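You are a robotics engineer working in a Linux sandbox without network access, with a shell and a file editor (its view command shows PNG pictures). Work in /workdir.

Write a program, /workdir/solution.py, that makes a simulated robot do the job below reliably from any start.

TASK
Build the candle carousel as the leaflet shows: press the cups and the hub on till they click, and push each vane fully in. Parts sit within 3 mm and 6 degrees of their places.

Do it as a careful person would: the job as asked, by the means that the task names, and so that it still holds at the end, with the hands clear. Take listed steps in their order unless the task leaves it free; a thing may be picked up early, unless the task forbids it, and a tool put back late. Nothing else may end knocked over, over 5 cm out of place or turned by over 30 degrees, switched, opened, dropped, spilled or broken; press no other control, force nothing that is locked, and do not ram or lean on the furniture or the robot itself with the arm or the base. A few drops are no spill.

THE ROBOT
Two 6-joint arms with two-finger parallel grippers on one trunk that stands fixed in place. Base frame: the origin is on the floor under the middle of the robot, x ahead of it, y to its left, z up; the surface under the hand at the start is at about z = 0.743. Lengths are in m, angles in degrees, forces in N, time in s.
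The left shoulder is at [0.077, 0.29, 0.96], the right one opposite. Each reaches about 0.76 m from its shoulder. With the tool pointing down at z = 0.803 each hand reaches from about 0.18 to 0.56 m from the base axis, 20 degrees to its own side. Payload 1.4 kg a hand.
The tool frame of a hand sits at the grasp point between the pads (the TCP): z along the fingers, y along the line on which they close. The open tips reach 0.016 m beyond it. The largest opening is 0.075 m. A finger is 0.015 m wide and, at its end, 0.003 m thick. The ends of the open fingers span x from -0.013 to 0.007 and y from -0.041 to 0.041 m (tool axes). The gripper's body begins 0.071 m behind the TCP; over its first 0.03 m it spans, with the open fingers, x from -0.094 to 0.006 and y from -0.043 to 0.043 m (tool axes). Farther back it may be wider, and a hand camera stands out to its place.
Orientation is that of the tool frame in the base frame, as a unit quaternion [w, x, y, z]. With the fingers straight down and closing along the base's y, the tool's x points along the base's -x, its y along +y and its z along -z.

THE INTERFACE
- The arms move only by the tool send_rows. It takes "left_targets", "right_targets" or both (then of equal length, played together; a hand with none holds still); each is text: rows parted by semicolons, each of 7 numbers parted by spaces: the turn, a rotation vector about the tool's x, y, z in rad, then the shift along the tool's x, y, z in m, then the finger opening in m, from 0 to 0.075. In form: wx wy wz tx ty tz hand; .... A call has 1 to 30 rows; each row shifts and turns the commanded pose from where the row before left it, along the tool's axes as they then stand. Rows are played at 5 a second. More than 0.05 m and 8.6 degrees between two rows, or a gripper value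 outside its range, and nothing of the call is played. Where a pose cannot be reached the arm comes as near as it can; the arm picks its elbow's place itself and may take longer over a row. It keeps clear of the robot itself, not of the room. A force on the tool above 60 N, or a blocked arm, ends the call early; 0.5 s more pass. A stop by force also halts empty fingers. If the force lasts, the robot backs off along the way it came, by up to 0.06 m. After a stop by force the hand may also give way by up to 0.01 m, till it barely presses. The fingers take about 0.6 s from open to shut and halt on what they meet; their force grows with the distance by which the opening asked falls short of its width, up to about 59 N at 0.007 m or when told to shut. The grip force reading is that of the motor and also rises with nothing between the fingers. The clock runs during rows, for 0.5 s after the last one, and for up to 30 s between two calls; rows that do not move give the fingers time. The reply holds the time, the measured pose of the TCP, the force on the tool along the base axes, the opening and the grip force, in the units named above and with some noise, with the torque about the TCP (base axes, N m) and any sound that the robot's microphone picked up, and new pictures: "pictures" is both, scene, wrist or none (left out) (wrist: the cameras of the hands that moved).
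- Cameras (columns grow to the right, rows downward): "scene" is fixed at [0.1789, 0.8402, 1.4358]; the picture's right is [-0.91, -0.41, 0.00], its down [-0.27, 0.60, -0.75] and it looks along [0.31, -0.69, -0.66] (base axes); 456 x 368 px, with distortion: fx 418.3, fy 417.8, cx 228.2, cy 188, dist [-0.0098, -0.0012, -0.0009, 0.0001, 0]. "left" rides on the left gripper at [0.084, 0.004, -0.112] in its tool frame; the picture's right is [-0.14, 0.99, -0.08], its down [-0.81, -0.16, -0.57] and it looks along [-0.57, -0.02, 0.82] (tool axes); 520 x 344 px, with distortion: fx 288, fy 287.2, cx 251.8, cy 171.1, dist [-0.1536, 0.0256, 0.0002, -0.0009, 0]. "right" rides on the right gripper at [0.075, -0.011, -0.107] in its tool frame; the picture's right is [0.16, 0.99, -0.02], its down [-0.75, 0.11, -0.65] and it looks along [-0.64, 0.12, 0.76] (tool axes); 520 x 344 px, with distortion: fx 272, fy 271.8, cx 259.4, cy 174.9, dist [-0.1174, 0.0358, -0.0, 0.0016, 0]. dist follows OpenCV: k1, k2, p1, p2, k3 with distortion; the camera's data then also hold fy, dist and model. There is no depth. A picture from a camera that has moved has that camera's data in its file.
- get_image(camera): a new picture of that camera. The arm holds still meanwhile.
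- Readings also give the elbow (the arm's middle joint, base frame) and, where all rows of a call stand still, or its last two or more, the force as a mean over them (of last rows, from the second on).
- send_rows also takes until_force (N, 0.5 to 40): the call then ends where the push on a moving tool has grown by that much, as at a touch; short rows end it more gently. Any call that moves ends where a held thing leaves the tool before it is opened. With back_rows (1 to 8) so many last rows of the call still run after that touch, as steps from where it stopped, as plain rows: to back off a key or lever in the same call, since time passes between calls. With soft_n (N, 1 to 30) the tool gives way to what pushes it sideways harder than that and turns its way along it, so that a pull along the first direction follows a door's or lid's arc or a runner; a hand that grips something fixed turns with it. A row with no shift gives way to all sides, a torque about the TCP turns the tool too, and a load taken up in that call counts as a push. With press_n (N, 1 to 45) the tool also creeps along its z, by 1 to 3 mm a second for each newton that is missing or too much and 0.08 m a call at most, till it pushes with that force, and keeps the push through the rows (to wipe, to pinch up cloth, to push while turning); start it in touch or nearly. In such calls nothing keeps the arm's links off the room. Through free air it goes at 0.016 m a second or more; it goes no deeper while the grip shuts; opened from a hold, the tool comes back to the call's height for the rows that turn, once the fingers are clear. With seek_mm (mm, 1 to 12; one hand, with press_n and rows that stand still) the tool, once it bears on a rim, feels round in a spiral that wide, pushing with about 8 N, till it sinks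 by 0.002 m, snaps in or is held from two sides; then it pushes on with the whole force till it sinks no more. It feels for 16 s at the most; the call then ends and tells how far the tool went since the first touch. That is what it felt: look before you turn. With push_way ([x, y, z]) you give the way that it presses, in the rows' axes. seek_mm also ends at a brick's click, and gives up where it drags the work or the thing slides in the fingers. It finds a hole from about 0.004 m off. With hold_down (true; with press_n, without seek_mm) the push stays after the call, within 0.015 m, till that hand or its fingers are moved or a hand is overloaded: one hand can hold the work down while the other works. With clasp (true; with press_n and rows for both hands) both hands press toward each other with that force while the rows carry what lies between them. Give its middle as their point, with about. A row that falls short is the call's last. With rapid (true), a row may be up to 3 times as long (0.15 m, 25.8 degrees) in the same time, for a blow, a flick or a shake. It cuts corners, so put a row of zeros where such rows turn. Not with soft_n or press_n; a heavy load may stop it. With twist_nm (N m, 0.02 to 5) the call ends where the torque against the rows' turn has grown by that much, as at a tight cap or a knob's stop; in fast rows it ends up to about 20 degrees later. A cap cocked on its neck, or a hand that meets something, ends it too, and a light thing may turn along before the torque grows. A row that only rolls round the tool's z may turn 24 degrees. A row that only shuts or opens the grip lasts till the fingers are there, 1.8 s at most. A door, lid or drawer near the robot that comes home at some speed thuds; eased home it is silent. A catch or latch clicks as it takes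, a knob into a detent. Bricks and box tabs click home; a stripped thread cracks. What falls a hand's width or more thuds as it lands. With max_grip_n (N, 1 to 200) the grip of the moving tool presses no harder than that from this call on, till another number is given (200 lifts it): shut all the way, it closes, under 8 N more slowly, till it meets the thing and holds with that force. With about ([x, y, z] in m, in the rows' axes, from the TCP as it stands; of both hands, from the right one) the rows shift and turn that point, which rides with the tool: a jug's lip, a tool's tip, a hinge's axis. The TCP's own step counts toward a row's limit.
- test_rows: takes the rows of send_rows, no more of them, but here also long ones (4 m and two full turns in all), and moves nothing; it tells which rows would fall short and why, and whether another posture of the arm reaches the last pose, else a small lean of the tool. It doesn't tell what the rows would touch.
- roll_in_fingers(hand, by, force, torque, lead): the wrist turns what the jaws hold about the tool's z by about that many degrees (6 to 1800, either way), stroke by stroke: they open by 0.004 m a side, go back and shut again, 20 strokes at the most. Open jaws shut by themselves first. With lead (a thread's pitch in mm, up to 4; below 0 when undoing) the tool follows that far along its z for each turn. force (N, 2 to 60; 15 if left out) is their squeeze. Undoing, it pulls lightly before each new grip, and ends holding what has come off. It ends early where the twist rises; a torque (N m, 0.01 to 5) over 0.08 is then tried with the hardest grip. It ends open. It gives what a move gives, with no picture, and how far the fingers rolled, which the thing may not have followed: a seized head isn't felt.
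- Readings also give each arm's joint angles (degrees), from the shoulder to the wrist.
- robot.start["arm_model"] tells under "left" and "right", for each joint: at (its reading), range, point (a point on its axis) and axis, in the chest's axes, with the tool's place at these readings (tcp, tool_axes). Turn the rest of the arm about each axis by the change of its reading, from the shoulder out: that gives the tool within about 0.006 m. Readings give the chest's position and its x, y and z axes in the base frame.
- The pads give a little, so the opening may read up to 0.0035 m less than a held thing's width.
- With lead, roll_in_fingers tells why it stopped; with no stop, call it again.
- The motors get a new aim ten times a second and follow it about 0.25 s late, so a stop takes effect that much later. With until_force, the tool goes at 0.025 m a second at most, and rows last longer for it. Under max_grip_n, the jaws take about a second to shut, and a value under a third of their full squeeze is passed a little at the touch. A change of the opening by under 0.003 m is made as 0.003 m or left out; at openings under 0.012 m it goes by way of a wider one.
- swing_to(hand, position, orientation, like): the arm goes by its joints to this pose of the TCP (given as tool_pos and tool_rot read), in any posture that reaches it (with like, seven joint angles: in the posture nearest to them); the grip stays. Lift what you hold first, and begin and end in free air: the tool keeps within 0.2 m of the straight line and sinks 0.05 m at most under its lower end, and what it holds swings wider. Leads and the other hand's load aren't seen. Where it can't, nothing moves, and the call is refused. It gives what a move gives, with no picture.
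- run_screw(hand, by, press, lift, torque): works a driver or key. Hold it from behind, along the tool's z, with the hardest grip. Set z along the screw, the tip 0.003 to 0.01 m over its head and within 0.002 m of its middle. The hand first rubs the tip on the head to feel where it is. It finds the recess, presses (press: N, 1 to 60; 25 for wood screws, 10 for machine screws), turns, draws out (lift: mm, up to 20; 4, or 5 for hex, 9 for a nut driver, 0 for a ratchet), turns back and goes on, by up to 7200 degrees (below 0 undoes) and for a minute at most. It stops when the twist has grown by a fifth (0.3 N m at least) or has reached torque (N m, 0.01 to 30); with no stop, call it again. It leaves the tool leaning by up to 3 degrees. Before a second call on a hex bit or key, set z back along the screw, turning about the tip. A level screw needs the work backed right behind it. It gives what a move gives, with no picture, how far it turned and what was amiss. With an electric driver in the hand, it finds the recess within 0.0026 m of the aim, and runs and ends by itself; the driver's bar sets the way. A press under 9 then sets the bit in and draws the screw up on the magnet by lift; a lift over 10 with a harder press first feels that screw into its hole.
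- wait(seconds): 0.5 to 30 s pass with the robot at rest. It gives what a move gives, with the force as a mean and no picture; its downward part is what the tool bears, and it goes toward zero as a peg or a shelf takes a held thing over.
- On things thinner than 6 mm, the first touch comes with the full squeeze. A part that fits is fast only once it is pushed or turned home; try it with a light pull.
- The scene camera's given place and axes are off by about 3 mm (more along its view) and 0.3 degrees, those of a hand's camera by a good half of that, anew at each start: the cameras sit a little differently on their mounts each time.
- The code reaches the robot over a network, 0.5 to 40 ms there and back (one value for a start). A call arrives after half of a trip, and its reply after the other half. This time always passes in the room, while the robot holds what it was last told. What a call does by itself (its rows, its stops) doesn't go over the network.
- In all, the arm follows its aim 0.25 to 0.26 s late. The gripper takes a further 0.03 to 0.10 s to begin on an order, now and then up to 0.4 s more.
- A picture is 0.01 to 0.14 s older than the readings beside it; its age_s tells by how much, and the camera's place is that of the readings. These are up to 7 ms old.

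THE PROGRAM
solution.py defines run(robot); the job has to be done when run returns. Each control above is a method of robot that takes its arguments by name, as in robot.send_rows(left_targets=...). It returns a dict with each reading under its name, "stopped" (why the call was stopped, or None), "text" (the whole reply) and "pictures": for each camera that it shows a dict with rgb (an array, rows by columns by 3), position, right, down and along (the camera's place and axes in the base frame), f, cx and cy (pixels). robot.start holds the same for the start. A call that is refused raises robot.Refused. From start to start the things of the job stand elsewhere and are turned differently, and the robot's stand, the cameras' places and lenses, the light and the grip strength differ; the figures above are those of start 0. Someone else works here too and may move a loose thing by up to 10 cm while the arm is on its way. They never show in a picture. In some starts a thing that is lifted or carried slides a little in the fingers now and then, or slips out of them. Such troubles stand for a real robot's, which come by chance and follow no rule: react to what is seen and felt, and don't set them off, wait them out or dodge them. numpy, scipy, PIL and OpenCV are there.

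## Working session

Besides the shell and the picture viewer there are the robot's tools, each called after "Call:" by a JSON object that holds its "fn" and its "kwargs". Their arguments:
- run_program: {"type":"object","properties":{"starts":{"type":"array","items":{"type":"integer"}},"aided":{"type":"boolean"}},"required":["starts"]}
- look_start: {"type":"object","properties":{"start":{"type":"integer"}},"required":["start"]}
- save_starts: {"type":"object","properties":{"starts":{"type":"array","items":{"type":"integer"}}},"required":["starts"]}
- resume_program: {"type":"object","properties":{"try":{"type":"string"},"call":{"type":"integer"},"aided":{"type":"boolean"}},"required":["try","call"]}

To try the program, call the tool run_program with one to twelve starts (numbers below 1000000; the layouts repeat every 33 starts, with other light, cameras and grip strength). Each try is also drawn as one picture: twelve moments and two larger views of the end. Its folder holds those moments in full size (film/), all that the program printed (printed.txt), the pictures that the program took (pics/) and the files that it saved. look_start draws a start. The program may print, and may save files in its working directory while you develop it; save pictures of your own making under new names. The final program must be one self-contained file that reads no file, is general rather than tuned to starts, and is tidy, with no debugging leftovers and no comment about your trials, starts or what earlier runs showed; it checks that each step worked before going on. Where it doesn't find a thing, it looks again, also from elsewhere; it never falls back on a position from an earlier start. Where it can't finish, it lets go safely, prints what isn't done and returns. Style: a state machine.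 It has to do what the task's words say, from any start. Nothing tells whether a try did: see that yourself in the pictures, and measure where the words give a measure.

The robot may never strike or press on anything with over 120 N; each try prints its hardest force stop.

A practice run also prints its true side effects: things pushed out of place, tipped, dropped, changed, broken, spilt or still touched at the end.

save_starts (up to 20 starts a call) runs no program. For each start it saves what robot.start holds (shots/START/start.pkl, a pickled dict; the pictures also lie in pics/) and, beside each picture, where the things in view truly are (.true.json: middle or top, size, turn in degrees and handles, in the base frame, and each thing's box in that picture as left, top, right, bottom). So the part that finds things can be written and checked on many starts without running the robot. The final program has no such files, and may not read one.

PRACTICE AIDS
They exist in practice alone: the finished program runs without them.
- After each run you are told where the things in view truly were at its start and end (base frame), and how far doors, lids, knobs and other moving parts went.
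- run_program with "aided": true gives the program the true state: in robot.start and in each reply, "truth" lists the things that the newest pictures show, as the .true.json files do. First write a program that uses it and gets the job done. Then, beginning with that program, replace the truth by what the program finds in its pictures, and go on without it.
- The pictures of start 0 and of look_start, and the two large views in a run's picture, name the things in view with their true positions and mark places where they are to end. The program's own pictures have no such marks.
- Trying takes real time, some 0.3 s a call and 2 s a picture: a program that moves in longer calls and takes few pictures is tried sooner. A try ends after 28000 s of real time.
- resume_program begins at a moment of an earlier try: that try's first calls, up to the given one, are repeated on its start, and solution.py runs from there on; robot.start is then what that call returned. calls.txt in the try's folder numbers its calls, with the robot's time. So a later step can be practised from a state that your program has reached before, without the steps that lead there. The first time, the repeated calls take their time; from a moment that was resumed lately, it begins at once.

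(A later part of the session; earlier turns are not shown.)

```bash
cd /workdir && cat src/h_jobs.py
```

```text
# ---------------------------------------------------------------------------
# Choosing the next job. Costs are rough measures of risk; 1 is about one more grip.
# ---------------------------------------------------------------------------

FULL_SQUEEZE, TAPER_SQUEEZE, LIGHT_SQUEEZE = 200, 15, 5
Job = namedtuple("Job", "manner arm part grip goal")
Prod = namedtuple("Prod", "arm vane start stroke")


class Grip(namedtuple("Grip", "tool width cost squeeze room sink", defaults=[FULL_SQUEEZE, 18 * MM, 0.0])):
    """A way to hold a part. The tool's pose is in the part's frame; from there it may sink onto the support."""

    @property
    def opening(self):
        return self.width + self.room


# For each round part: the fingertips' height and reach past the axis, the width there (all in mm), a cost, and the
# squeeze. Tapered parts shoot out of a hard grip.
GRIP_PLACES = {
    "foot": [(32, 6, 5.4, 0, FULL_SQUEEZE)],
    "cup": [(18.5, 2, 23, 0, FULL_SQUEEZE)],
    "candle": [(26, 7, 18, 0, FULL_SQUEEZE), (48, 3, 18, 0.6, FULL_SQUEEZE)],
    "spindle": [(130, 8, 18, 0, FULL_SQUEEZE)],
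    "fir": [(9, 3, 29, 0, FULL_SQUEEZE), (26.5, 3, 24.2, 1.5, TAPER_SQUEEZE), (39.5, 3, 17, 2.0, TAPER_SQUEEZE)],
    "hub": [(31.5, 3, 22, 0, FULL_SQUEEZE)],
}
PITCHES = np.array([-55, -40, -25, 5, 13, 21, 29, 37, 45, 52, 58, 63, 68]) * DEG
# The height and the width at which a fallen part is taken from any side.
WAISTS = {"cup": (13.5, 36), "candle": (42, 18), "spindle": (110, 18), "fir": (17, 29), "hub": (39, 22)}
SPINS = turn(EZ, np.arange(24) * 15 * DEG)
SHUT_TIPS = np.concatenate([HAND_PIECES[0].skin(MM) * (1, way, 1) for way in (1, -1)])
FINGER_FACES = [((-9, 0, 7), (-24, 0, 19)), ((6.6, 0, 7), (24, 0, -1)), ((-1, 4, 7), (0, 24, 4)), ((-1, -4, 7), (0, -24, 4))]
BACK = pose(-45 * MM * EZ)
HOVER = 32 * MM
HOOK_ROOM = 4.5 * MM
FIRM_PUSH = 46
NEVER = 99.0
REGRIP = 2.5


def corner_grips(scale, yaw):
    """Grips across a vane where it is widest, the hand looking toward the heading yaw."""
    return [Grip(hand_pose(np.array((86 * scale, 0, 3 + 3 * abs(lean))) * MM, yaw, lean) @ pose(np.array((-2.5 - 4 * lean, 0, -16)) * MM),
                 43.5 * scale * MM, 4 * (lean - 8 * DEG) ** 2 - 1.3, room=9 * MM, sink=8 * MM) for lean in np.arange(-16, 33, 8) * DEG]


def grips_of(kind, scale):
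    """The grips with which a part can be fitted."""
    if kind == "vane":
        return corner_grips(scale, np.pi)
    return [Grip(hand_pose(EZ * (height * scale + past * np.cos(pitch) + 4 * abs(np.sin(pitch))) * MM, 0, pitch)
                 @ pose((-3 * MM, 0, (past - 16) * MM)), width * scale * MM, cost + abs(pitch - 30 * DEG) / (100 * DEG), squeeze)
            for height, past, width, cost, squeeze in GRIP_PLACES[kind] for pitch in PITCHES]


def spare_grips(part):
    """Further grips, for moving a part that lies awkwardly."""
    if part.kind == "vane":
        return corner_grips(part.scale, 0)
    height, width = np.multiply(WAISTS[part.kind], part.scale * MM)
    return [Grip(hand_pose(height * EZ, 0, pitch) @ pose((-2 * MM, 0, -12 * MM)), width, REGRIP, room=12 * MM)
            for pitch in np.arange(-180, 180, 8) * DEG if part.fallen and abs(abs(pitch) - tilt_of(part.pose)) < 55 * DEG]


def hooks_of(vane, pull):
    """The ways to set the fingertips behind a vane's long edge, each with the pose into which it turns the vane.

    Both tips side by side set that edge square to the pull; shut and sideways they reach farther.
    """
    side, hooks = -np.sign(vane.pose[:3, 1] @ pull), []
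    edge = pose(np.array((74, 19.4 * side, 0)) * vane.scale * MM, EZ * side * 102.3 * DEG)
    square = pose((vane.pose @ edge)[:3, 3], EZ * heading(-pull))
    for pitch, roll in itertools.product(np.arange(20, 61, 5) * DEG, (0, -90 * DEG, 90 * DEG)):
        tool = hand_pose((0, 14 * MM * side, -6 * MM), 0, pitch, roll) @ pose(-FINGER_TIP[0] + 4.5 * MM * EX * bool(roll))
        points = carry(tool, SHUT_TIPS)
        tool = square @ nudged(tool, (HOOK_ROOM - points[abs(points[:, 2]) < 2 * MM, 0].min()) * EX)
        hooks.append((Grip(inverse(vane.pose) @ tool, 0.0, pitch + abs(roll), room=24 * MM * (not roll)),
                      vane.pose if roll else square @ inverse(edge)))
    return hooks


def prods_of(vane):
    """Poses that set a face of the shut fingers before the outer end of a fitted vane, their costs, and the stroke that pushes it in.

    A drooping vane jams unless its end is lifted on the way.
    """
    seat, run_up = vane.seat, max(vane.seat.way_left(vane), 0) + 9 * MM
    way = 0.5 * EZ - seat.outward
    start = pose(carry(seat.pose, 0.1 * vane.scale * EX) - 3 * MM * EZ - run_up * way, EZ * heading(seat.outward)) @ turn(EY, 4 * DEG)
    rolls, tools = np.arange(-75, 46, 15) * DEG, []
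    for point, normal in FINGER_FACES:
        face, across = pose(np.multiply(point, MM)), unit(np.cross(EZ, normal))
        face[:3, :3] = np.c_[-unit(np.array(normal)), across, unit(np.cross(across, normal))]
        tools.append(start @ turn(EX, -rolls) @ inverse(face))
    return np.concatenate(tools), np.tile((rolls + 0.2) ** 2, len(tools)), (run_up + 7 * MM) * way


def clear_of_each_other(prods):
    (centres, radii), (others, sizes) = (prod.arm.balls_at(prod.arm.calibration.posture(prod.start)[0]) for prod in prods)
    return (length(centres[:, None] - others) - radii[:, None] - sizes).min() > ARM_GAP + 35 * MM


def fewest_touches(vanes, touches):
    """The cheapest choice among touches, each a cost and one or two prods, that serves the vanes as far as they can be reached."""
    if not vanes:
        return 0, []
    cost, rest = fewest_touches(vanes[1:], touches)
    choices = [(cost + 15, rest)]
    for extra, prods in touches:
        served = {prod.vane for prod in prods}
        if vanes[0] in served and served <= set(vanes):
            cost, rest = fewest_touches([vane for vane in vanes if vane not in served], touches)
            choices.append((cost + extra + 3, [prods] + rest))
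    return min(choices, key=lambda choice: choice[0])


def easiest(space, tools, costs, way_out, to_see=None, pressing=False, limit=NEVER):
    """Of tool poses to work in, come to and leave again: the cost and the number of the best."""
    arm = space.arm
    postures, margins = zip(*(arm.calibration.posture(poses) for poses in (tools, tools @ BACK, pose(way_out) @ tools)))
    postures, margin = np.array(postures), np.min(margins, 0)
    costs = costs + (postures[0, :, 4:] ** 2) @ (0.5, 0.1) + np.clip(1 - margin / (10 * DEG), 0, 1) + NEVER * (margin < 1.5 * DEG)
    if pressing:
        costs = costs + (np.maximum(FIRM_PUSH - arm.lasting_push(postures[0]), 0) / 12) ** 2
    least, best = NEVER, 0
    for number in np.argsort(costs):
        if costs[number] >= min(least, limit):
            break
        gap = space.gaps(postures[:, number], 10 * MM).min()
        cost = costs[number] + (10 * MM - gap) / (4 * MM) + NEVER * (gap < 2 * MM)
        if cost < least and to_see is not None:
            cost += space.hidden(to_see, tools[number])
        if pressing and cost < least:
            posture = postures[0, number]
            cost += 3 * (not space.allows(posture - arm.calibration.values[0] + np.outer((10, 22, 34, FIRM_PUSH), arm.bend(posture))))
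        if cost < least:
            least, best = cost, number
    return least, best


def spins_of(kind):
    return SPINS[:1] if kind == "vane" else SPINS


def seating(space, seat, grips, limit=NEVER):
    """The best of the grips for bringing a part onto a seat: cost, grip, and the part's turn on the seat."""
    grips, spins = [grip for grip in grips if grip.cost < NEVER] or grips, spins_of(seat.kind)
    tools = np.concatenate([nudged(seat.pose, 3 * MM * EZ * (not seat.base)) @ spins @ grip.tool for grip in grips])
    cost, number = easiest(space.load(max(grip.opening for grip in grips)), tools,
                           np.repeat([grip.cost for grip in grips], len(spins)), seat.outward * (seat.depth + HOVER),
                           seat.entrance, bool(seat.base) and FITTINGS[seat.kind].clicks, limit)
    return cost, grips[number // len(spins)], spins[number % len(spins)]


def cheapest(options):
    cost, choice = min(options, key=lambda option: option[0], default=(NEVER, None))
    return choice if cost < NEVER else None


class Planner:
    def __init__(self, bench):
        self.bench, self.site, self.whim = bench, None, 0.0

    def varied(self, grips):
        """After setbacks the costs are shaken, so that the same thing is not tried again and again."""
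        return [grip._replace(cost=grip.cost + self.whim * self.bench.random.random()) for grip in grips]

    def pickings(self, arm, part, at=None, without=(), spare=()):
        """Each grip, turned round the part as suits the arm best, with the cost of taking the part that way."""
        space, spins, found = self.bench.space(arm, [part, *without], True), spins_of(part.kind), []
        for grip in self.varied([*grips_of(part.kind, part.scale), *spare]):
            tools = (part.pose if at is None else at) @ spins @ grip.tool
            cost, number = easiest(space.load(grip.opening), tools, grip.cost + 2 * abs(tools[:, 2, 1]), 20 * MM * EZ)
            found.append(grip._replace(tool=spins[number] @ grip.tool, cost=cost))
        return found

    def choose_site(self):
        """Where the foot should stand: near both arms, clear of the vanes, with few parts in its way there."""
        bench, foot = self.bench, self.bench.foot
        small = bench.loose("cup", "candle", "spindle", "fir", "hub")
        sites = np.r_[[foot.place[:2]], grid((0.36, -0.25), (0.7, 0.2), 0.01)]
        paths = np.linspace(foot.place[:2], sites, 12)
        fixed = cKDTree(bench.points([*foot.family(), *small])[:, :2]).query(paths)[0]
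        costs = NEVER * ((bench.inside(sites) < 0.07) | (fixed.min(0) < min(0.125 * bench.scale, fixed[0, 0] - MM)))
        costs += 0.7 * (length(sites - sites[0]) > 0) + length(sites - sites[0])
        costs += sum(self.obstructs(part, paths) for part in small)
        reaches = np.array([length(sites - shoulder(side)[:2]) for side in SIDES])
        costs += (np.maximum(reaches.min(0) - 0.45, 0) / 0.03) ** 2 + ((np.maximum(reaches - 0.52, 0) / 0.06) ** 2).sum(0)
        for vane in bench.loose("vane"):
            costs += (np.maximum(0.3 - length(sites - vane.middle()[:2]), 0) / 0.04) ** 2
        return sites[costs.argmin()]

    def obstructs(self, part, paths):
        """For each path of the foot, whether it comes closer to the part than is safe."""
        gaps = cKDTree(part.skin()[::4, :2]).query(paths)[0] - 0.112 * self.bench.scale
        return gaps.min(0) < np.minimum(10 * MM, gaps[0] - MM)

    def spots(self, part, near):
        """Free places on the table for a part, with costs; those at a handy distance from the given arms are cheap."""
        bench = self.bench
        places, skin = grid((0.26, -0.5), (0.66, 0.5), 0.01), SKINS[part.kind] - SKINS[part.kind].mean(0)
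        radius = length(skin[:, :2 + part.fallen]).max() * part.scale
        room = cKDTree(bench.points([part])[::3, :2]).query(places)[0] - radius
        lane = np.linspace(bench.foot.place[:2], bench.foot.place[:2] if self.site is None else self.site, 12)
        room = np.minimum(room, cKDTree(lane).query(places)[0] - 0.125 * bench.scale - radius)
        costs = np.maximum(0.06 - room, 0) / 0.03 + NEVER * ((room < 0.015) | (bench.inside(places) < min(radius, 0.04)))
        costs += sum((abs(length(places - shoulder(arm.side)[:2]) - 0.42) / 0.12) ** 2 for arm in near)
        for _ in range(8):
            place = places[costs.argmin()]
            if costs.min() < NEVER:
                yield costs.min(), np.array([*place, bench.table])
            costs = costs + NEVER * (length(places - place) < 0.05)

    def berths(self, part, arm, taker):
        """Seats on the table, with costs. A fallen part that cannot be stood up at once is laid crosswise before the taker."""
        tilts = [tilt for tilt in RESTING_TILTS[part.kind] if tilt * DEG < tilt_of(part.pose) + 25 * DEG]
        for (cost, place), (stage, tilt) in itertools.product(self.spots(part, {arm, taker}), enumerate(tilts)):
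            for yaw in (100, 140, 180, 220, 260) if part.kind == "vane" else (100, 260) if tilt else (0,):
                at = pose(place, EZ * (taker.bearing(place) + yaw * DEG)) @ resting_pose(part.kind, tilt * DEG, part.scale)
                yield cost + 2 * REGRIP * stage, Seat(part.kind, None, at)

    def shift(self, part, taker=None):
        """Jobs, with costs, that put the part on a free spot, which the taker reaches if there is one."""
        least = NEVER
        for arm in self.bench.arms:
            grips, space = self.pickings(arm, part, spare=spare_grips(part)), self.bench.space(arm, [part], True)
            for extra, berth in self.berths(part, arm, taker or arm) if min(grip.cost for grip in grips) < NEVER else ():
                cost, grip, _ = seating(space, berth, grips, least - extra)
                if cost + extra < least:
                    spare = spare_grips(part) if tilt_of(berth.pose) > DEG else ()
                    again = min(grip.cost for grip in self.pickings(taker or arm, part, berth.pose, spare=spare))
                    if again < (NEVER if spare else REGRIP - 1):
                        least = min(least, cost + extra + max(again, 0))
                        yield cost + extra + max(again, 0), Job("carry", arm, part, grip, berth)

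    def unblock(self, part):
        """Jobs that take away a neighbour which keeps the hands from the part."""
        for other in self.bench.loose("cup", "candle", "spindle", "fir", "hub"):
            if other is not part and length(other.place - part.place) < 0.25:
                if min(grip.cost for arm in self.bench.arms for grip in self.pickings(arm, part, without=[other])) < NEVER:
                    yield from self.shift(other)

    def slide(self, part, goal, manner="slide", grips=None, arms=None):
        """Jobs that move the part to the goal without lifting it."""
        path, spins = line(part.pose, goal, 0.03), spins_of(part.kind)
        for arm in arms or self.bench.arms:
            start, way = (self.bench.space(arm, without, True) for without in ([part], part.family()))
            for grip in self.varied(grips or grips_of(part.kind, part.scale)):
                tools = path[:, None] @ spins @ grip.tool
                postures, margins = (np.array(column) for column in zip(*map(arm.calibration.posture, tools)))
                costs = grip.cost + postures[-1, :, 4:] ** 2 @ (0.5, 0.1) + NEVER * (margins.min(0) < 3 * DEG)
                costs += NEVER * ~arm.reaches(tools[-1] @ BACK)
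                for number in np.flatnonzero(costs < NEVER):
                    costs[number] += NEVER * (way.load(grip.opening).gaps(postures[1:, number], 6 * MM).min() < 4 * MM)
                cost, number = easiest(start.load(grip.opening), tools[0], costs, 0 * EZ)
                yield cost, Job(manner, arm, part, grip._replace(tool=spins[number] @ grip.tool), goal)

    def spin(self, part, angle):
        """Jobs that turn the part by the angle, or by as much of it as one grip can."""
        angle /= np.ceil(abs(angle) / (91 * DEG))
        for share in (1, 0.5):
            for cost, job in self.slide(part, part.pose @ turn(EZ, share * angle)):
                yield cost / share + 1 / share, job._replace(grip=job.grip._replace(squeeze=LIGHT_SQUEEZE)) if part.seat else job

    def rake(self, vane, arm):
        """Jobs that draw a vane along the rails to where the arm can take it."""
        frame, first, last = self.bench.rails
        toward = np.sign((shoulder(arm.side) - vane.place) @ frame[:3, 1])
        now = carry(inverse(frame), vane.place)[1]
        others = cKDTree(np.concatenate([part.skin()[::3] for part in self.bench.parts if part is not vane]))
        hooks = [(hook, left) for hook, left in hooks_of(vane, toward * frame[:3, 1]) if arm.reaches(vane.pose @ hook.tool)]
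        for distance in np.arange(0.005, toward * ((last if toward > 0 else first) - now) + 0.012, 0.01):
            stroke, again = toward * distance * frame[:3, 1], {}
            for hook, left in hooks:
                end = nudged(left, stroke)
                if (hook.room or 0.02 < distance < 0.06) and others.query(carry(end, SKINS["vane"][::5] * vane.scale))[0].min() > 8 * MM:
                    if hook.room not in again:
                        again[hook.room] = min(REGRIP + 0.5, *(grip.cost for grip in self.pickings(arm, vane, end)))
                    for cost, job in self.slide(vane, nudged(vane.pose, stroke), "rake", [hook], [arm]):
                        yield cost + 2 * again[hook.room] - 2 * distance, job._replace(goal=(stroke, end))

    def touches(self, vanes):
        """The ways to push one of the vanes in with one hand, or two of them with both hands at once, with costs."""
        singles = []
        for arm in self.bench.arms:
            space = self.bench.space(arm, (), True).load(0)
            for vane in vanes:
                tools, costs, stroke = prods_of(vane)
                costs = costs + self.whim * self.bench.random.random(len(costs)) + NEVER * ~arm.reaches(pose(stroke) @ tools)
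                cost, number = easiest(space, tools, costs, 0 * EZ)
                singles += [(cost, Prod(arm, vane, tools[number], stroke))] if cost < NEVER else []
        return [(cost, [prod]) for cost, prod in singles] + [
            (cost + more + 0.5 * one.vane.seat.outward @ two.vane.seat.outward, [one, two])
            for (cost, one), (more, two) in itertools.combinations(singles, 2)
            if one.arm is not two.arm and one.vane is not two.vane and clear_of_each_other([one, two])]

    def prod(self, vanes):
        """The job that pushes these vanes home, or else one that turns them into better reach."""
        hub, options = vanes[0].seat.base, []
        start = hub.pose
        for angle in np.array([0, 15, -15, 30, 90, -90]) * DEG:
            hub.pose = start @ turn(EZ, angle)
            cost, touches = fewest_touches(vanes, self.touches(vanes))
            hub.pose = start
            if touches and all(cost + REGRIP < least for least, _ in options):
                job = cheapest(self.spin(hub, angle)) if angle else Job("prod", None, hub, None, touches)
                options += [(cost + REGRIP * bool(angle), job)] if job else []
        return cheapest(options)

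    def fetch(self, parts, arm):
        """Jobs that bring one of the parts to where the arm can take it well."""
        jobs = [option for part in parts for option in self.shift(part, arm)]
        jobs += [option for part in parts if part.kind == "vane" for option in self.rake(part, arm)]
        return jobs if cheapest(jobs) else [option for part in parts for option in self.unblock(part)]

    def best_turn(self, table, seats, arm, grips, limit):
        """The cost of seating a part with one of the grips, if below the limit, and the turn that the table needs first."""
        start, least, best = table.pose, NEVER, 0
        for angle in np.outer(np.arange(0, 181, 15), (DEG, -DEG)).ravel()[1:None if FITTINGS[seats[0].kind].count > 1 else 2]:
            effort = bool(angle) + abs(angle) / (180 * DEG)
            if effort + min(grip.cost for grip in grips) < min(least, limit) - 0.2:
                table.pose = start @ turn(EZ, angle)
                space = self.bench.space(arm, (), True)
                cost = effort + min(seating(space, seat, grips, min(least, limit) - effort)[0] for seat in seats)
                if cost < min(least, limit) - 0.2:
                    least, best = cost, angle
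        table.pose = start
        return least, best

    def options(self, kind, parts):
        """Costs of the ways to fit one of these parts, each with a function that gives its first job."""
        bench, seats, found, pickings = self.bench, self.bench.free_seats(kind), [], {}
        table = bench.foot if kind == "candle" else seats[0].base
        for arm in bench.arms:
            space, pickings[arm] = bench.space(arm, (), True), [self.pickings(arm, part) for part in parts]
            for (part, grips), seat in itertools.product(zip(parts, pickings[arm]), seats):
                cost, grip, _ = seating(space, seat, grips)
                found.append((cost, lambda job=Job("carry", arm, part, grip, seat): job))
        for arm in bench.arms:
            grips = [min(alike, key=lambda grip: grip.cost) for alike in zip(*pickings[arm])]
            cost, angle = self.best_turn(table, seats, arm, grips, min(cost for cost, _ in found))
            job = cheapest(self.spin(table, angle)) if angle else None
            found += [(cost, lambda job=job: job)] if job else []
        regrip, limit = REGRIP * (1 + min(part.shifts for part in parts)), min(cost for cost, _ in found)
        handy = [grip._replace(cost=max(grip.cost, 0) + regrip) for grip in grips_of(kind, bench.scale)]
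        return found + [(self.best_turn(table, seats, arm, handy, limit)[0], lambda arm=arm: cheapest(self.fetch(parts, arm)))
                        for arm in bench.arms]

    def next_job(self, kind):
        bench, foot = self.bench, self.bench.foot
        if self.site is None:
            self.site = self.choose_site()
        if bench.loose("spindle") and length(self.site - foot.place[:2]) > 15 * MM:
            lane = np.linspace(foot.place[:2], self.site, 12)
            blocking = [part for part in bench.loose("cup", "candle", "spindle", "fir", "hub") if self.obstructs(part, lane)]
            moves = [option for part in blocking for option in self.shift(part)]
            # On its way the foot is turned, so that a gap between the candles will face the nearer arm.
            toward = min((shoulder(side)[:2] - self.site for side in SIDES), key=length)
            angle = wrap(heading(toward) - heading(foot.pose[:3, 0]) - 45 * DEG, 90 * DEG)
            goal = nudged(foot.pose, [*(self.site - foot.place[:2]), 0], EZ * angle)
            job = cheapest(moves if blocking else self.slide(foot, goal))
            if job:
                return job
        self.site = foot.place[:2]
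        groups = [bench.loose(kind)]
        if kind == "vane":
            # The row beside the carousel goes first, before fitted vanes hang over it.
            gaps = [abs((vane.middle() - foot.place) @ bench.rails[0][:3, 0]) for vane in groups[0]]
            groups.insert(0, [vane for vane, gap in zip(groups[0], gaps) if gap < min(gaps) + 0.06])
        plans = (plan for parts in groups for cost, plan in sorted(self.options(kind, parts), key=lambda option: option[0]) if cost < NEVER)
        return next(filter(None, (plan() for plan in plans)), None)
```

```bash
cd /workdir && cat src/i_task.py
```

```text
# ---------------------------------------------------------------------------
# The state machine. Each state is a method that returns the next state.
# ---------------------------------------------------------------------------

PATIENCE = 10
MOST_JOBS = 110
MOST_TOURS = 4
MOST_AUDITS = 3
LIGHT_PUSH = 1.5


class Builder:
    def __init__(self, robot):
        self.bench = Bench(robot)
        self.planner = Planner(self.bench)
        self.job, self.arm, self.part = None, None, None
        self.seat, self.spin, self.watched, self.caught = None, None, [], False
        self.setbacks, self.jobs, self.misses, self.tours, self.audits = 0, 0, 0, 0, 0
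        self.slack, self.proud = [], []

    def run(self):
        state = self.survey
        while state:
            try:
                state = state()
            except Setback as setback:
                print(f"Setback in '{state.__name__}': {setback}")
                self.setbacks += 1
                state = None if state == self.finish else self.recover if self.setbacks < PATIENCE + 3 else self.finish
        undone = [f"{count} x {kind} not fitted" for kind, count in self.bench.undone().items()]
        undone += [f"a {part.kind} is not fully home" for part in self.proud]
        print(f"Not done: {', '.join(undone)}." if undone else "The carousel is built.")

    def go_on(self):
        return self.carry if self.arm and self.arm.held else self.choose

    # Looking and choosing

    def survey(self):
        bench = self.bench
        self.tours += 1
        if self.tours > MOST_TOURS:
            self.setbacks = max(self.setbacks, PATIENCE)
            return self.go_on()
        overview = Overview(bench.tour(8 * DEG * (self.tours > 1)))
        if bench.foot:
            bench.find_foot(overview)
        else:
            bench.get_bearings(overview)
        if not bench.foot or bench.foot in bench.astray():
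            return self.survey
        for kind, fitting in FITTINGS.items():
            while len(bench.all(kind)) < fitting.count and bench.trace(kind, overview):
                pass
        bench.unseen_height = 0.0
        return self.go_on()

    def search(self):
        """Find a part that is not where it was, with the hands kept above it wherever it may be."""
        bench, part, views = self.bench, self.bench.astray()[0], []
        place = np.array([*part.middle()[:2], bench.table])
        bench.unseen_height = np.ptp(np.concatenate([member.skin() for member in part.family()])[:, 2])
        if part is bench.foot:
            self.planner.site = None
        else:
            bench.parts.remove(part)
        for arm in bench.arms:
            bench.rise(arm, max(bench.table + bench.unseen_height + 0.05 - arm.tool[2, 3], 0))
        for arm in bench.nearest_arms(place):
            views += bench.look_around(arm, place, 0.3, (60, 60, 60))
            overview = Overview(views, place[:2] - 0.25, place[:2] + 0.25)
            bench.miss(part)
            if bench.find_foot(overview) if part is bench.foot else bench.trace(part.kind, overview):
                bench.unseen_height = 0.0
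                return self.search if bench.astray() else self.go_on()
        return self.survey

    def choose(self):
        bench = self.bench
        kind = next(iter(bench.undone()), None)
        self.jobs += 1
        if self.jobs > MOST_JOBS or self.setbacks >= PATIENCE:
            return self.finish
        if bench.astray():
            return self.search
        if not kind and not self.slack:
            return self.audit
        self.planner.whim = min(0.3 * self.setbacks, 1.0)
        self.job = self.planner.prod(self.slack) if self.slack else None
        if not self.job and not bench.loose(kind):
            return self.survey if kind else self.finish
        self.job = self.job or self.planner.next_job(kind)
        if not self.job:
            bench.miss(bench.loose(kind)[0])
            raise Setback(f"no way to fit a {kind}")
        self.arm, self.part = self.job.arm, self.job.part
        self.seat, self.misses, self.watched = self.job.goal if self.job.manner == "carry" else None, 0, []
        return self.prod if self.job.manner == "prod" else self.approach

    # Taking and moving a part

    def approach(self):
        bench, arm, part, grip = self.bench, self.arm, self.part, self.job.grip
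        bench.rest(arm.other)
        arm.spread()
        views = bench.look_at(arm, (part.pose @ grip.tool)[:3, 3], distance=0.22) if not part.seat else []
        bench.confirm(part, views, 4)
        arm.opening = grip.opening
        bench.move(arm, part.pose @ grip.tool @ BACK)
        views.append(bench.look(arm))
        bench.confirm(part, views, 3)
        arm.glide(part.pose @ grip.tool @ between(np.eye(4), BACK, 0.4))
        views.append(arm.look())
        bench.confirm(part, views, 2)
        arm.settle(part.pose @ grip.tool)
        return self.rake if self.job.manner == "rake" else self.grasp

    def grasp(self):
        arm, part = self.arm, self.part
        if self.job.grip.sink:
            arm.glide(nudged(part.pose @ self.job.grip.tool, -self.job.grip.sink * EZ), 2 * MM)
        arm.shut(self.job.grip.squeeze)
        if not -5.5 * MM < arm.width - self.job.grip.width < 4 * MM or self.empty():
            self.bench.miss(part)
            raise Setback(f"the fingers closed to {arm.width / MM:.0f} mm, which does not suit the {part.kind}")
        arm.held, arm.hold = part, inverse(arm.tool) @ part.pose
        return self.lift if self.job.manner == "carry" else self.slide

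    def empty(self):
        return self.arm.width < 0.3 * self.job.grip.width

    def slide(self):
        arm = self.arm
        arm.follow(arm.calibration.posture(line(self.part.pose, self.job.goal, 6 * MM) @ inverse(arm.hold))[0])
        arm.settle(self.job.goal @ inverse(arm.hold), 2 * MM, 3)
        return self.release

    def rake(self):
        stroke, end = self.job.goal
        goal = nudged(self.arm.tool, stroke + HOOK_ROOM * unit(stroke))
        self.arm.glide(nudged(goal, 8 * MM * unit(stroke)), 5 * MM)
        self.part.pose = end
        return self.release

    def prod(self):
        """Push vanes home. Any touch shakes the others outward while it lasts, so the touches are few and brief."""
        for prods in self.job.goal:
            self.bench.rest(prods[0].arm.other)
            leads = []
            for arm, vane, start, stroke in prods:
                arm.opening = 0.0
                self.bench.move(arm, start @ BACK)
                arm.settle(start, 2 * MM)
                leads.append(arm.leads(arm.calibration.posture(pose([stroke, stroke, stroke + 15 * MM * vane.seat.outward]) @ start)[0]))
            prods[0].arm.drive(*leads)
            for arm, vane, _, _ in prods:
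                vane.pose = vane.seat.pose
                self.slack.remove(vane)
                self.withdraw(arm)
        return self.choose if self.slack else self.audit

    def lift(self):
        self.arm.glide(nudged(self.arm.tool, 20 * MM * EZ), 6 * MM)
        self.bench.rise(self.arm, 0.07)
        return self.carry

    def check_hold(self, views):
        """See how the part sits in the fingers; it may have slid or turned between the pads."""
        arm, part = self.arm, self.part
        if self.empty():
            raise Setback(f"the {part.kind} has left the fingers")
        trials = []
        for shift, doubt in ((0, 2), (0, 6), (-18, 6), (-36, 6)):
            trial = Part(part.kind, nudged(part.pose, shift * MM * EZ), part.scale)
            ways = freedoms((doubt, 1.5, doubt), (1.5, doubt, 1.5), axes=arm.tool[:3, :3])
            trials.append((0.04 * len(trials) - fit({trial: ways}, views, self.bench.besides(part))[0], trial))
        part.pose = cheapest(trials).pose
        arm.hold = inverse(arm.tool) @ part.pose

    def carry(self):
        bench, arm, part = self.bench, self.arm, self.part
        self.check_hold([bench.look(arm)])
        bench.rest(arm.other)
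        space, grips = bench.space(arm), [self.job.grip._replace(tool=inverse(arm.hold), cost=0)]
        cost, _, self.spin = seating(space, self.seat, grips)
        if cost >= NEVER or self.misses > 3 or self.setbacks >= PATIENCE:
            ways = [(extra, berth, *seating(space, berth, grips)) for extra, berth in self.planner.berths(part, arm, arm)]
            way = cheapest((extra + cost, (berth, spin)) for extra, berth, cost, _, spin in ways)
            if not way:
                raise Setback(f"no place for the {part.kind}")
            self.seat, self.spin = way
            self.setbacks += 1
        else:
            bench.check()
        bench.move(arm, self.over_seat(self.seat.depth + HOVER))
        return self.sight if self.seat.base else self.set_down

    def set_down(self):
        self.check_hold([self.arm.look()])
        self.arm.settle(self.over_seat(10 * MM), 2 * MM)
        self.arm.glide(self.over_seat(-3 * MM), 2 * MM)
        return self.release

    # Fitting it

    def over_seat(self, out):
        """The tool's pose with the part this far out of its seat."""
        return nudged(self.seat.pose @ self.spin, out * self.seat.outward) @ inverse(self.arm.hold)

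    def way_left(self):
        return self.seat.way_left(self.part)

    def sight(self):
        bench, arm, base = self.bench, self.arm, self.seat.base
        views = [bench.look(arm)]
        bench.check()
        self.caught, arm.claims = False, [arm.calibration.posture(self.over_seat(0))[0]]
        try:
            watching = bench.look_at(arm.other, self.seat.entrance, views + self.watched[-1:], 0.17, 25 * DEG)
        finally:
            arm.claims = []
        self.watched += watching
        views += watching
        self.check_hold(views)
        if base.kind == "hub" or self.part.kind == "fir":
            follow_turn(base, views, bench.besides(base))
        if fit({base: freedoms((3, 3, 2), (0, 0, 2))}, views, bench.besides(base), 1.5 * MM)[0] < 0.3:
            bench.miss(base)
        bench.check()
        return self.align

    def measure(self, base_doubt, doubt):
        """Fit the part and its base to the pictures of both hands. Tells how well the part shows."""
        arm, part, base = self.arm, self.part, self.seat.base
        views = [arm.look()] + ([arm.other.look()] if self.watched else [])
        ways = {base: freedoms((base_doubt, base_doubt, 1), (0, 0, 0.3 if base.kind == "foot" else base_doubt)),
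                part: freedoms([doubt] * 3, [doubt] * 3)}
        scores = fit(ways, views, self.bench.parts + self.bench.arms, 1.5 * MM)
        arm.hold = inverse(arm.tool) @ part.pose if arm.held else arm.hold
        return scores[1]

    def align(self):
        for clearance in (12, 5, 4, 4):
            self.arm.settle(self.over_seat(self.seat.depth + clearance * MM), (0.6 + 0.1 * clearance) * MM, 3)
            expected = self.part.place - self.seat.mouth
            if self.measure(1.5, 1.5) < 0.25:
                raise Setback(f"the {self.part.kind} does not show over its seat")
            if clearance < 10 and length(self.part.place - self.seat.mouth - expected) < 1.2 * MM:
                break
        self.arm.settle(self.over_seat(self.seat.depth + 3 * MM), 0.6 * MM)
        self.arm.sounds = ""
        return self.insert

    def sway(self):
        """How far the part follows when it is drawn from side to side under a light push."""
        aside, places = ring(self.arm.bearing(self.part.place) + 90 * DEG), []
        for shifts in ((3, 6, 8), (5, 2, -1, -4, -6, -8), (0, 0)):
            self.arm.rub(self.over_seat(self.seat.depth), -LIGHT_PUSH * EZ, np.outer(shifts, aside * MM))
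            places.append(self.part.place @ aside)
        return places[0] - places[1]

    def rub(self):
        shifts = strokes(5 * MM, 20, 0) if self.part.kind == "vane" else strokes(8.5 * MM, 50, 0.15)
        self.arm.rub(self.over_seat(self.way_left()), -LIGHT_PUSH * self.seat.outward, shifts @ self.seat.axes)

    def has_caught(self):
        """A cup hardly sinks before it clicks, but its stud keeps it from swaying. The hub gives way to a vane that has not gone in."""
        if self.part.kind == "cup":
            return self.sway() < 4.5 * MM
        if self.part.kind == "vane":
            self.measure(3, 0.5)
        return self.way_left() < self.seat.depth - 4 * MM

    def insert(self):
        """Bring the part into the mouth of its seat, rubbing it about if it comes to stand on the rim."""
        self.arm.glide(self.over_seat(max(self.seat.depth - 8 * MM, 0)), 1.5 * MM)
        if not self.has_caught():
            self.rub()
            if not self.has_caught():
                return self.back_out
        self.caught = True
        return self.slide_in if self.part.kind == "vane" else self.lower

    def slide_in(self):
        self.arm.glide(self.over_seat(-3 * MM), 2 * MM)
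        self.measure(3, 0.5)
        if self.way_left() > 5 * MM:
            self.rub()
            self.measure(3, 0.5)
        if self.way_left() > 10 * MM:
            return self.back_out
        self.arm.glide(self.over_seat(self.way_left() + MM), 1.5 * MM)
        return self.release

    def lower(self):
        arm, part = self.arm, self.part
        part.pose = nudged(part.pose, (self.seat.mouth - part.place) * (1, 1, 0))
        arm.hold = inverse(arm.tool) @ part.pose
        out = self.way_left()
        while out > 0 and self.way_left() < out + 3 * MM:
            out = max(out - 6 * MM, 0)
            arm.glide(self.over_seat(out), 2 * MM)
        return self.press

    def is_home(self):
        if FITTINGS[self.part.kind].clicks:
            return "snap" in self.arm.sounds or "click" in self.arm.sounds
        return self.way_left() < 2.5 * MM

    def work_in(self, force):
        """Push on the part, and rock it if that is not enough. Tells how far it went."""
        arm, before = self.arm, self.way_left()
        steady = min(force, arm.lasting_push(arm.posture))
        surge = np.interp(range(10), (3, 5, 6, 8), (steady, force, force, steady))
        for forces, rocking in (([steady] * 3, 0), (surge, 0.3 if force > 7 else 0.15), ([steady] * 2, 0)):
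            arm.push(self.over_seat(max(self.way_left() + GIVE * steady, 0)), forces, rocking)
            if self.is_home() and not rocking:
                break
        return before - self.way_left()

    def press(self):
        if FITTINGS[self.part.kind].clicks:
            self.watched = []
            self.bench.rest(self.arm.other)
        for force in (5, 12, 20, 28, 35, 42, 48, 54) if FITTINGS[self.part.kind].clicks else (4, 7):
            while self.work_in(force) > 5 * MM and not self.is_home():
                pass
            if self.is_home():
                self.arm.ease()
                return self.release
        self.arm.ease()
        return self.back_out

    def back_out(self):
        """Draw the part out for a new try, unless it sits on its pin and only has to be pressed again."""
        seat = self.seat
        print(f"The {self.part.kind} did not go home; trying again.")
        self.misses += 1
        if FITTINGS[seat.kind].clicks and self.caught and (self.is_home() or self.misses % 3 and self.has_caught()):
            return self.press
        self.caught = False
        self.arm.glide(nudged(self.arm.tool, (seat.depth + HOVER - self.way_left()) * seat.outward), 2 * MM)
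        return self.sight if self.misses < 4 else self.carry

    def release(self):
        self.let_go(self.arm)
        return self.inspect if self.seat and self.seat.base else self.review

    def let_go(self, arm):
        arm.held = None
        if arm.opening == 0 and arm.width > 2 * MM:
            arm.fingers(arm.width + min(self.job.grip.room + MM, 14 * MM))
        self.withdraw(arm)

    def withdraw(self, arm):
        for share in (1, 0.6, 0.3):
            away = arm.tool @ between(np.eye(4), BACK, share)
            if arm.reaches(away, 0):
                arm.glide(away, 6 * MM)
                return

    # Checking

    def review(self):
        """See where a part has come to stand that was set down, slid or turned."""
        bench, arm, part = self.bench, self.arm, self.part
        if self.seat:
            part.pose, part.shifts = self.seat.pose @ self.spin, part.shifts + 1
        views = [arm.look()]
        arm.spread()
        views += bench.look_at(arm, part.middle(), views, 0.22, 35 * DEG)
        follow_turn(part, views, bench.parts)
        bench.confirm(part, views, 4)
        return self.choose

    def inspect(self):
        """See whether the part has stayed in its seat with the fingers off it."""
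        bench, part, seat = self.bench, self.part, self.seat
        if part.kind != "vane":
            part.pose = seat.pose @ self.spin
        if self.measure(2.5, 2.5) < 0.3 and not FITTINGS[part.kind].clicks:
            bench.confirm(part, bench.look_around(self.arm, part.middle(), 0.2, (50, 35)), 3)
        elif self.way_left() > 4 * MM and part.kind in ("candle", "spindle", "fir"):
            if self.misses < 4:
                return self.regrip
            self.proud.append(part)
        part.seat, seat.part, part.pose = seat, part, seat.pose @ self.spin
        self.setbacks, self.tours, self.audits = 0, 1, 0
        print(f"A {part.kind} is fitted.")
        return self.audit if part.kind == "vane" else self.choose

    def regrip(self):
        arm = self.arm
        arm.settle(self.part.pose @ inverse(arm.hold))
        arm.shut(self.job.grip.squeeze)
        arm.held = self.part
        return self.back_out

    def audit(self):
        """Look the fan over. Its vanes sit loosely, and work on the others shakes them outward, so at the end all are pushed home again."""
        bench, hub = self.bench, self.bench.all("hub")[0]
        views = [view for arm in bench.arms for view in bench.look_around(arm, hub.place - 0.03 * EZ, 0.3, (70, 35))]
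        follow_turn(hub, views, bench.parts)
        for vane in hub.riders():
            if follow_creep(vane, views, bench.parts) < 0.3:
                bench.unseat(vane)
        ways = {vane: freedoms((2, 1, 1), (1, 1, 1), axes=vane.pose[:3, :3]) for vane in hub.riders()}
        fit({hub: freedoms((2, 2, 1.5), (0.5, 0.5, 1)), **ways}, views, bench.parts)
        self.slack = [vane for vane in ways if vane.seat.way_left(vane) > (9 if bench.undone() else 3.8) * MM]
        self.proud = [part for part in self.proud if part.kind != "vane"] + self.slack
        self.audits += 1
        if self.audits > MOST_AUDITS:
            self.slack = []
        elif not bench.undone() and (self.slack or self.audits == 1):
            self.slack = list(ways)
        bench.check()
        return self.choose if bench.undone() or self.slack else self.sign_off

    def sign_off(self):
        """Make sure that nothing has been knocked out of its place under the fan."""
        bench, foot, hub = self.bench, self.bench.foot, self.bench.all("hub")[0]
        views = [view for arm in bench.arms for view in bench.look_around(arm, foot.place + 0.06 * EZ, 0.3, (35, 35))]
        at = hub.pose
        fit({foot: freedoms((8, 8, 1), (0, 0, 4))}, views, bench.besides(foot))
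        follow_turn(hub.seat.base, views, bench.parts)
        hub.pose = at
        for part in bench.all("candle") + bench.all("fir"):
            trial, showing = Part(part.kind, part.pose, part.scale), bench.showing(part, views)
            if showing and fit({trial: freedoms((3, 3, 1), (1, 1, 1))}, showing, bench.besides(part))[0] < 0.3:
                bench.unseat(part)
        bench.check()
        return self.finish

    # Setbacks and the end

    def recover(self):
        bench, arm = self.bench, self.arm
        for each in bench.arms:
            each.relax()
        if arm and arm.held and self.empty():
            bench.miss(arm.held)
            arm.held = None
        if arm and arm.held and self.seat:
            if self.seat.base and length(self.part.place - self.seat.mouth) < self.seat.depth + 15 * MM:
                return self.back_out
            self.misses += 1
            bench.rise(arm, HOVER)
        elif arm:
            self.arm = None
            self.let_go(arm)
        return self.survey if not bench.foot else self.search if bench.astray() else self.go_on()

    def finish(self):
        for arm in self.bench.arms:
            if arm.held:
                arm.relax()
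                self.let_go(arm)
        for arm in self.bench.arms:
            self.bench.rest(arm)


def run(robot):
    Builder(robot).run()
```

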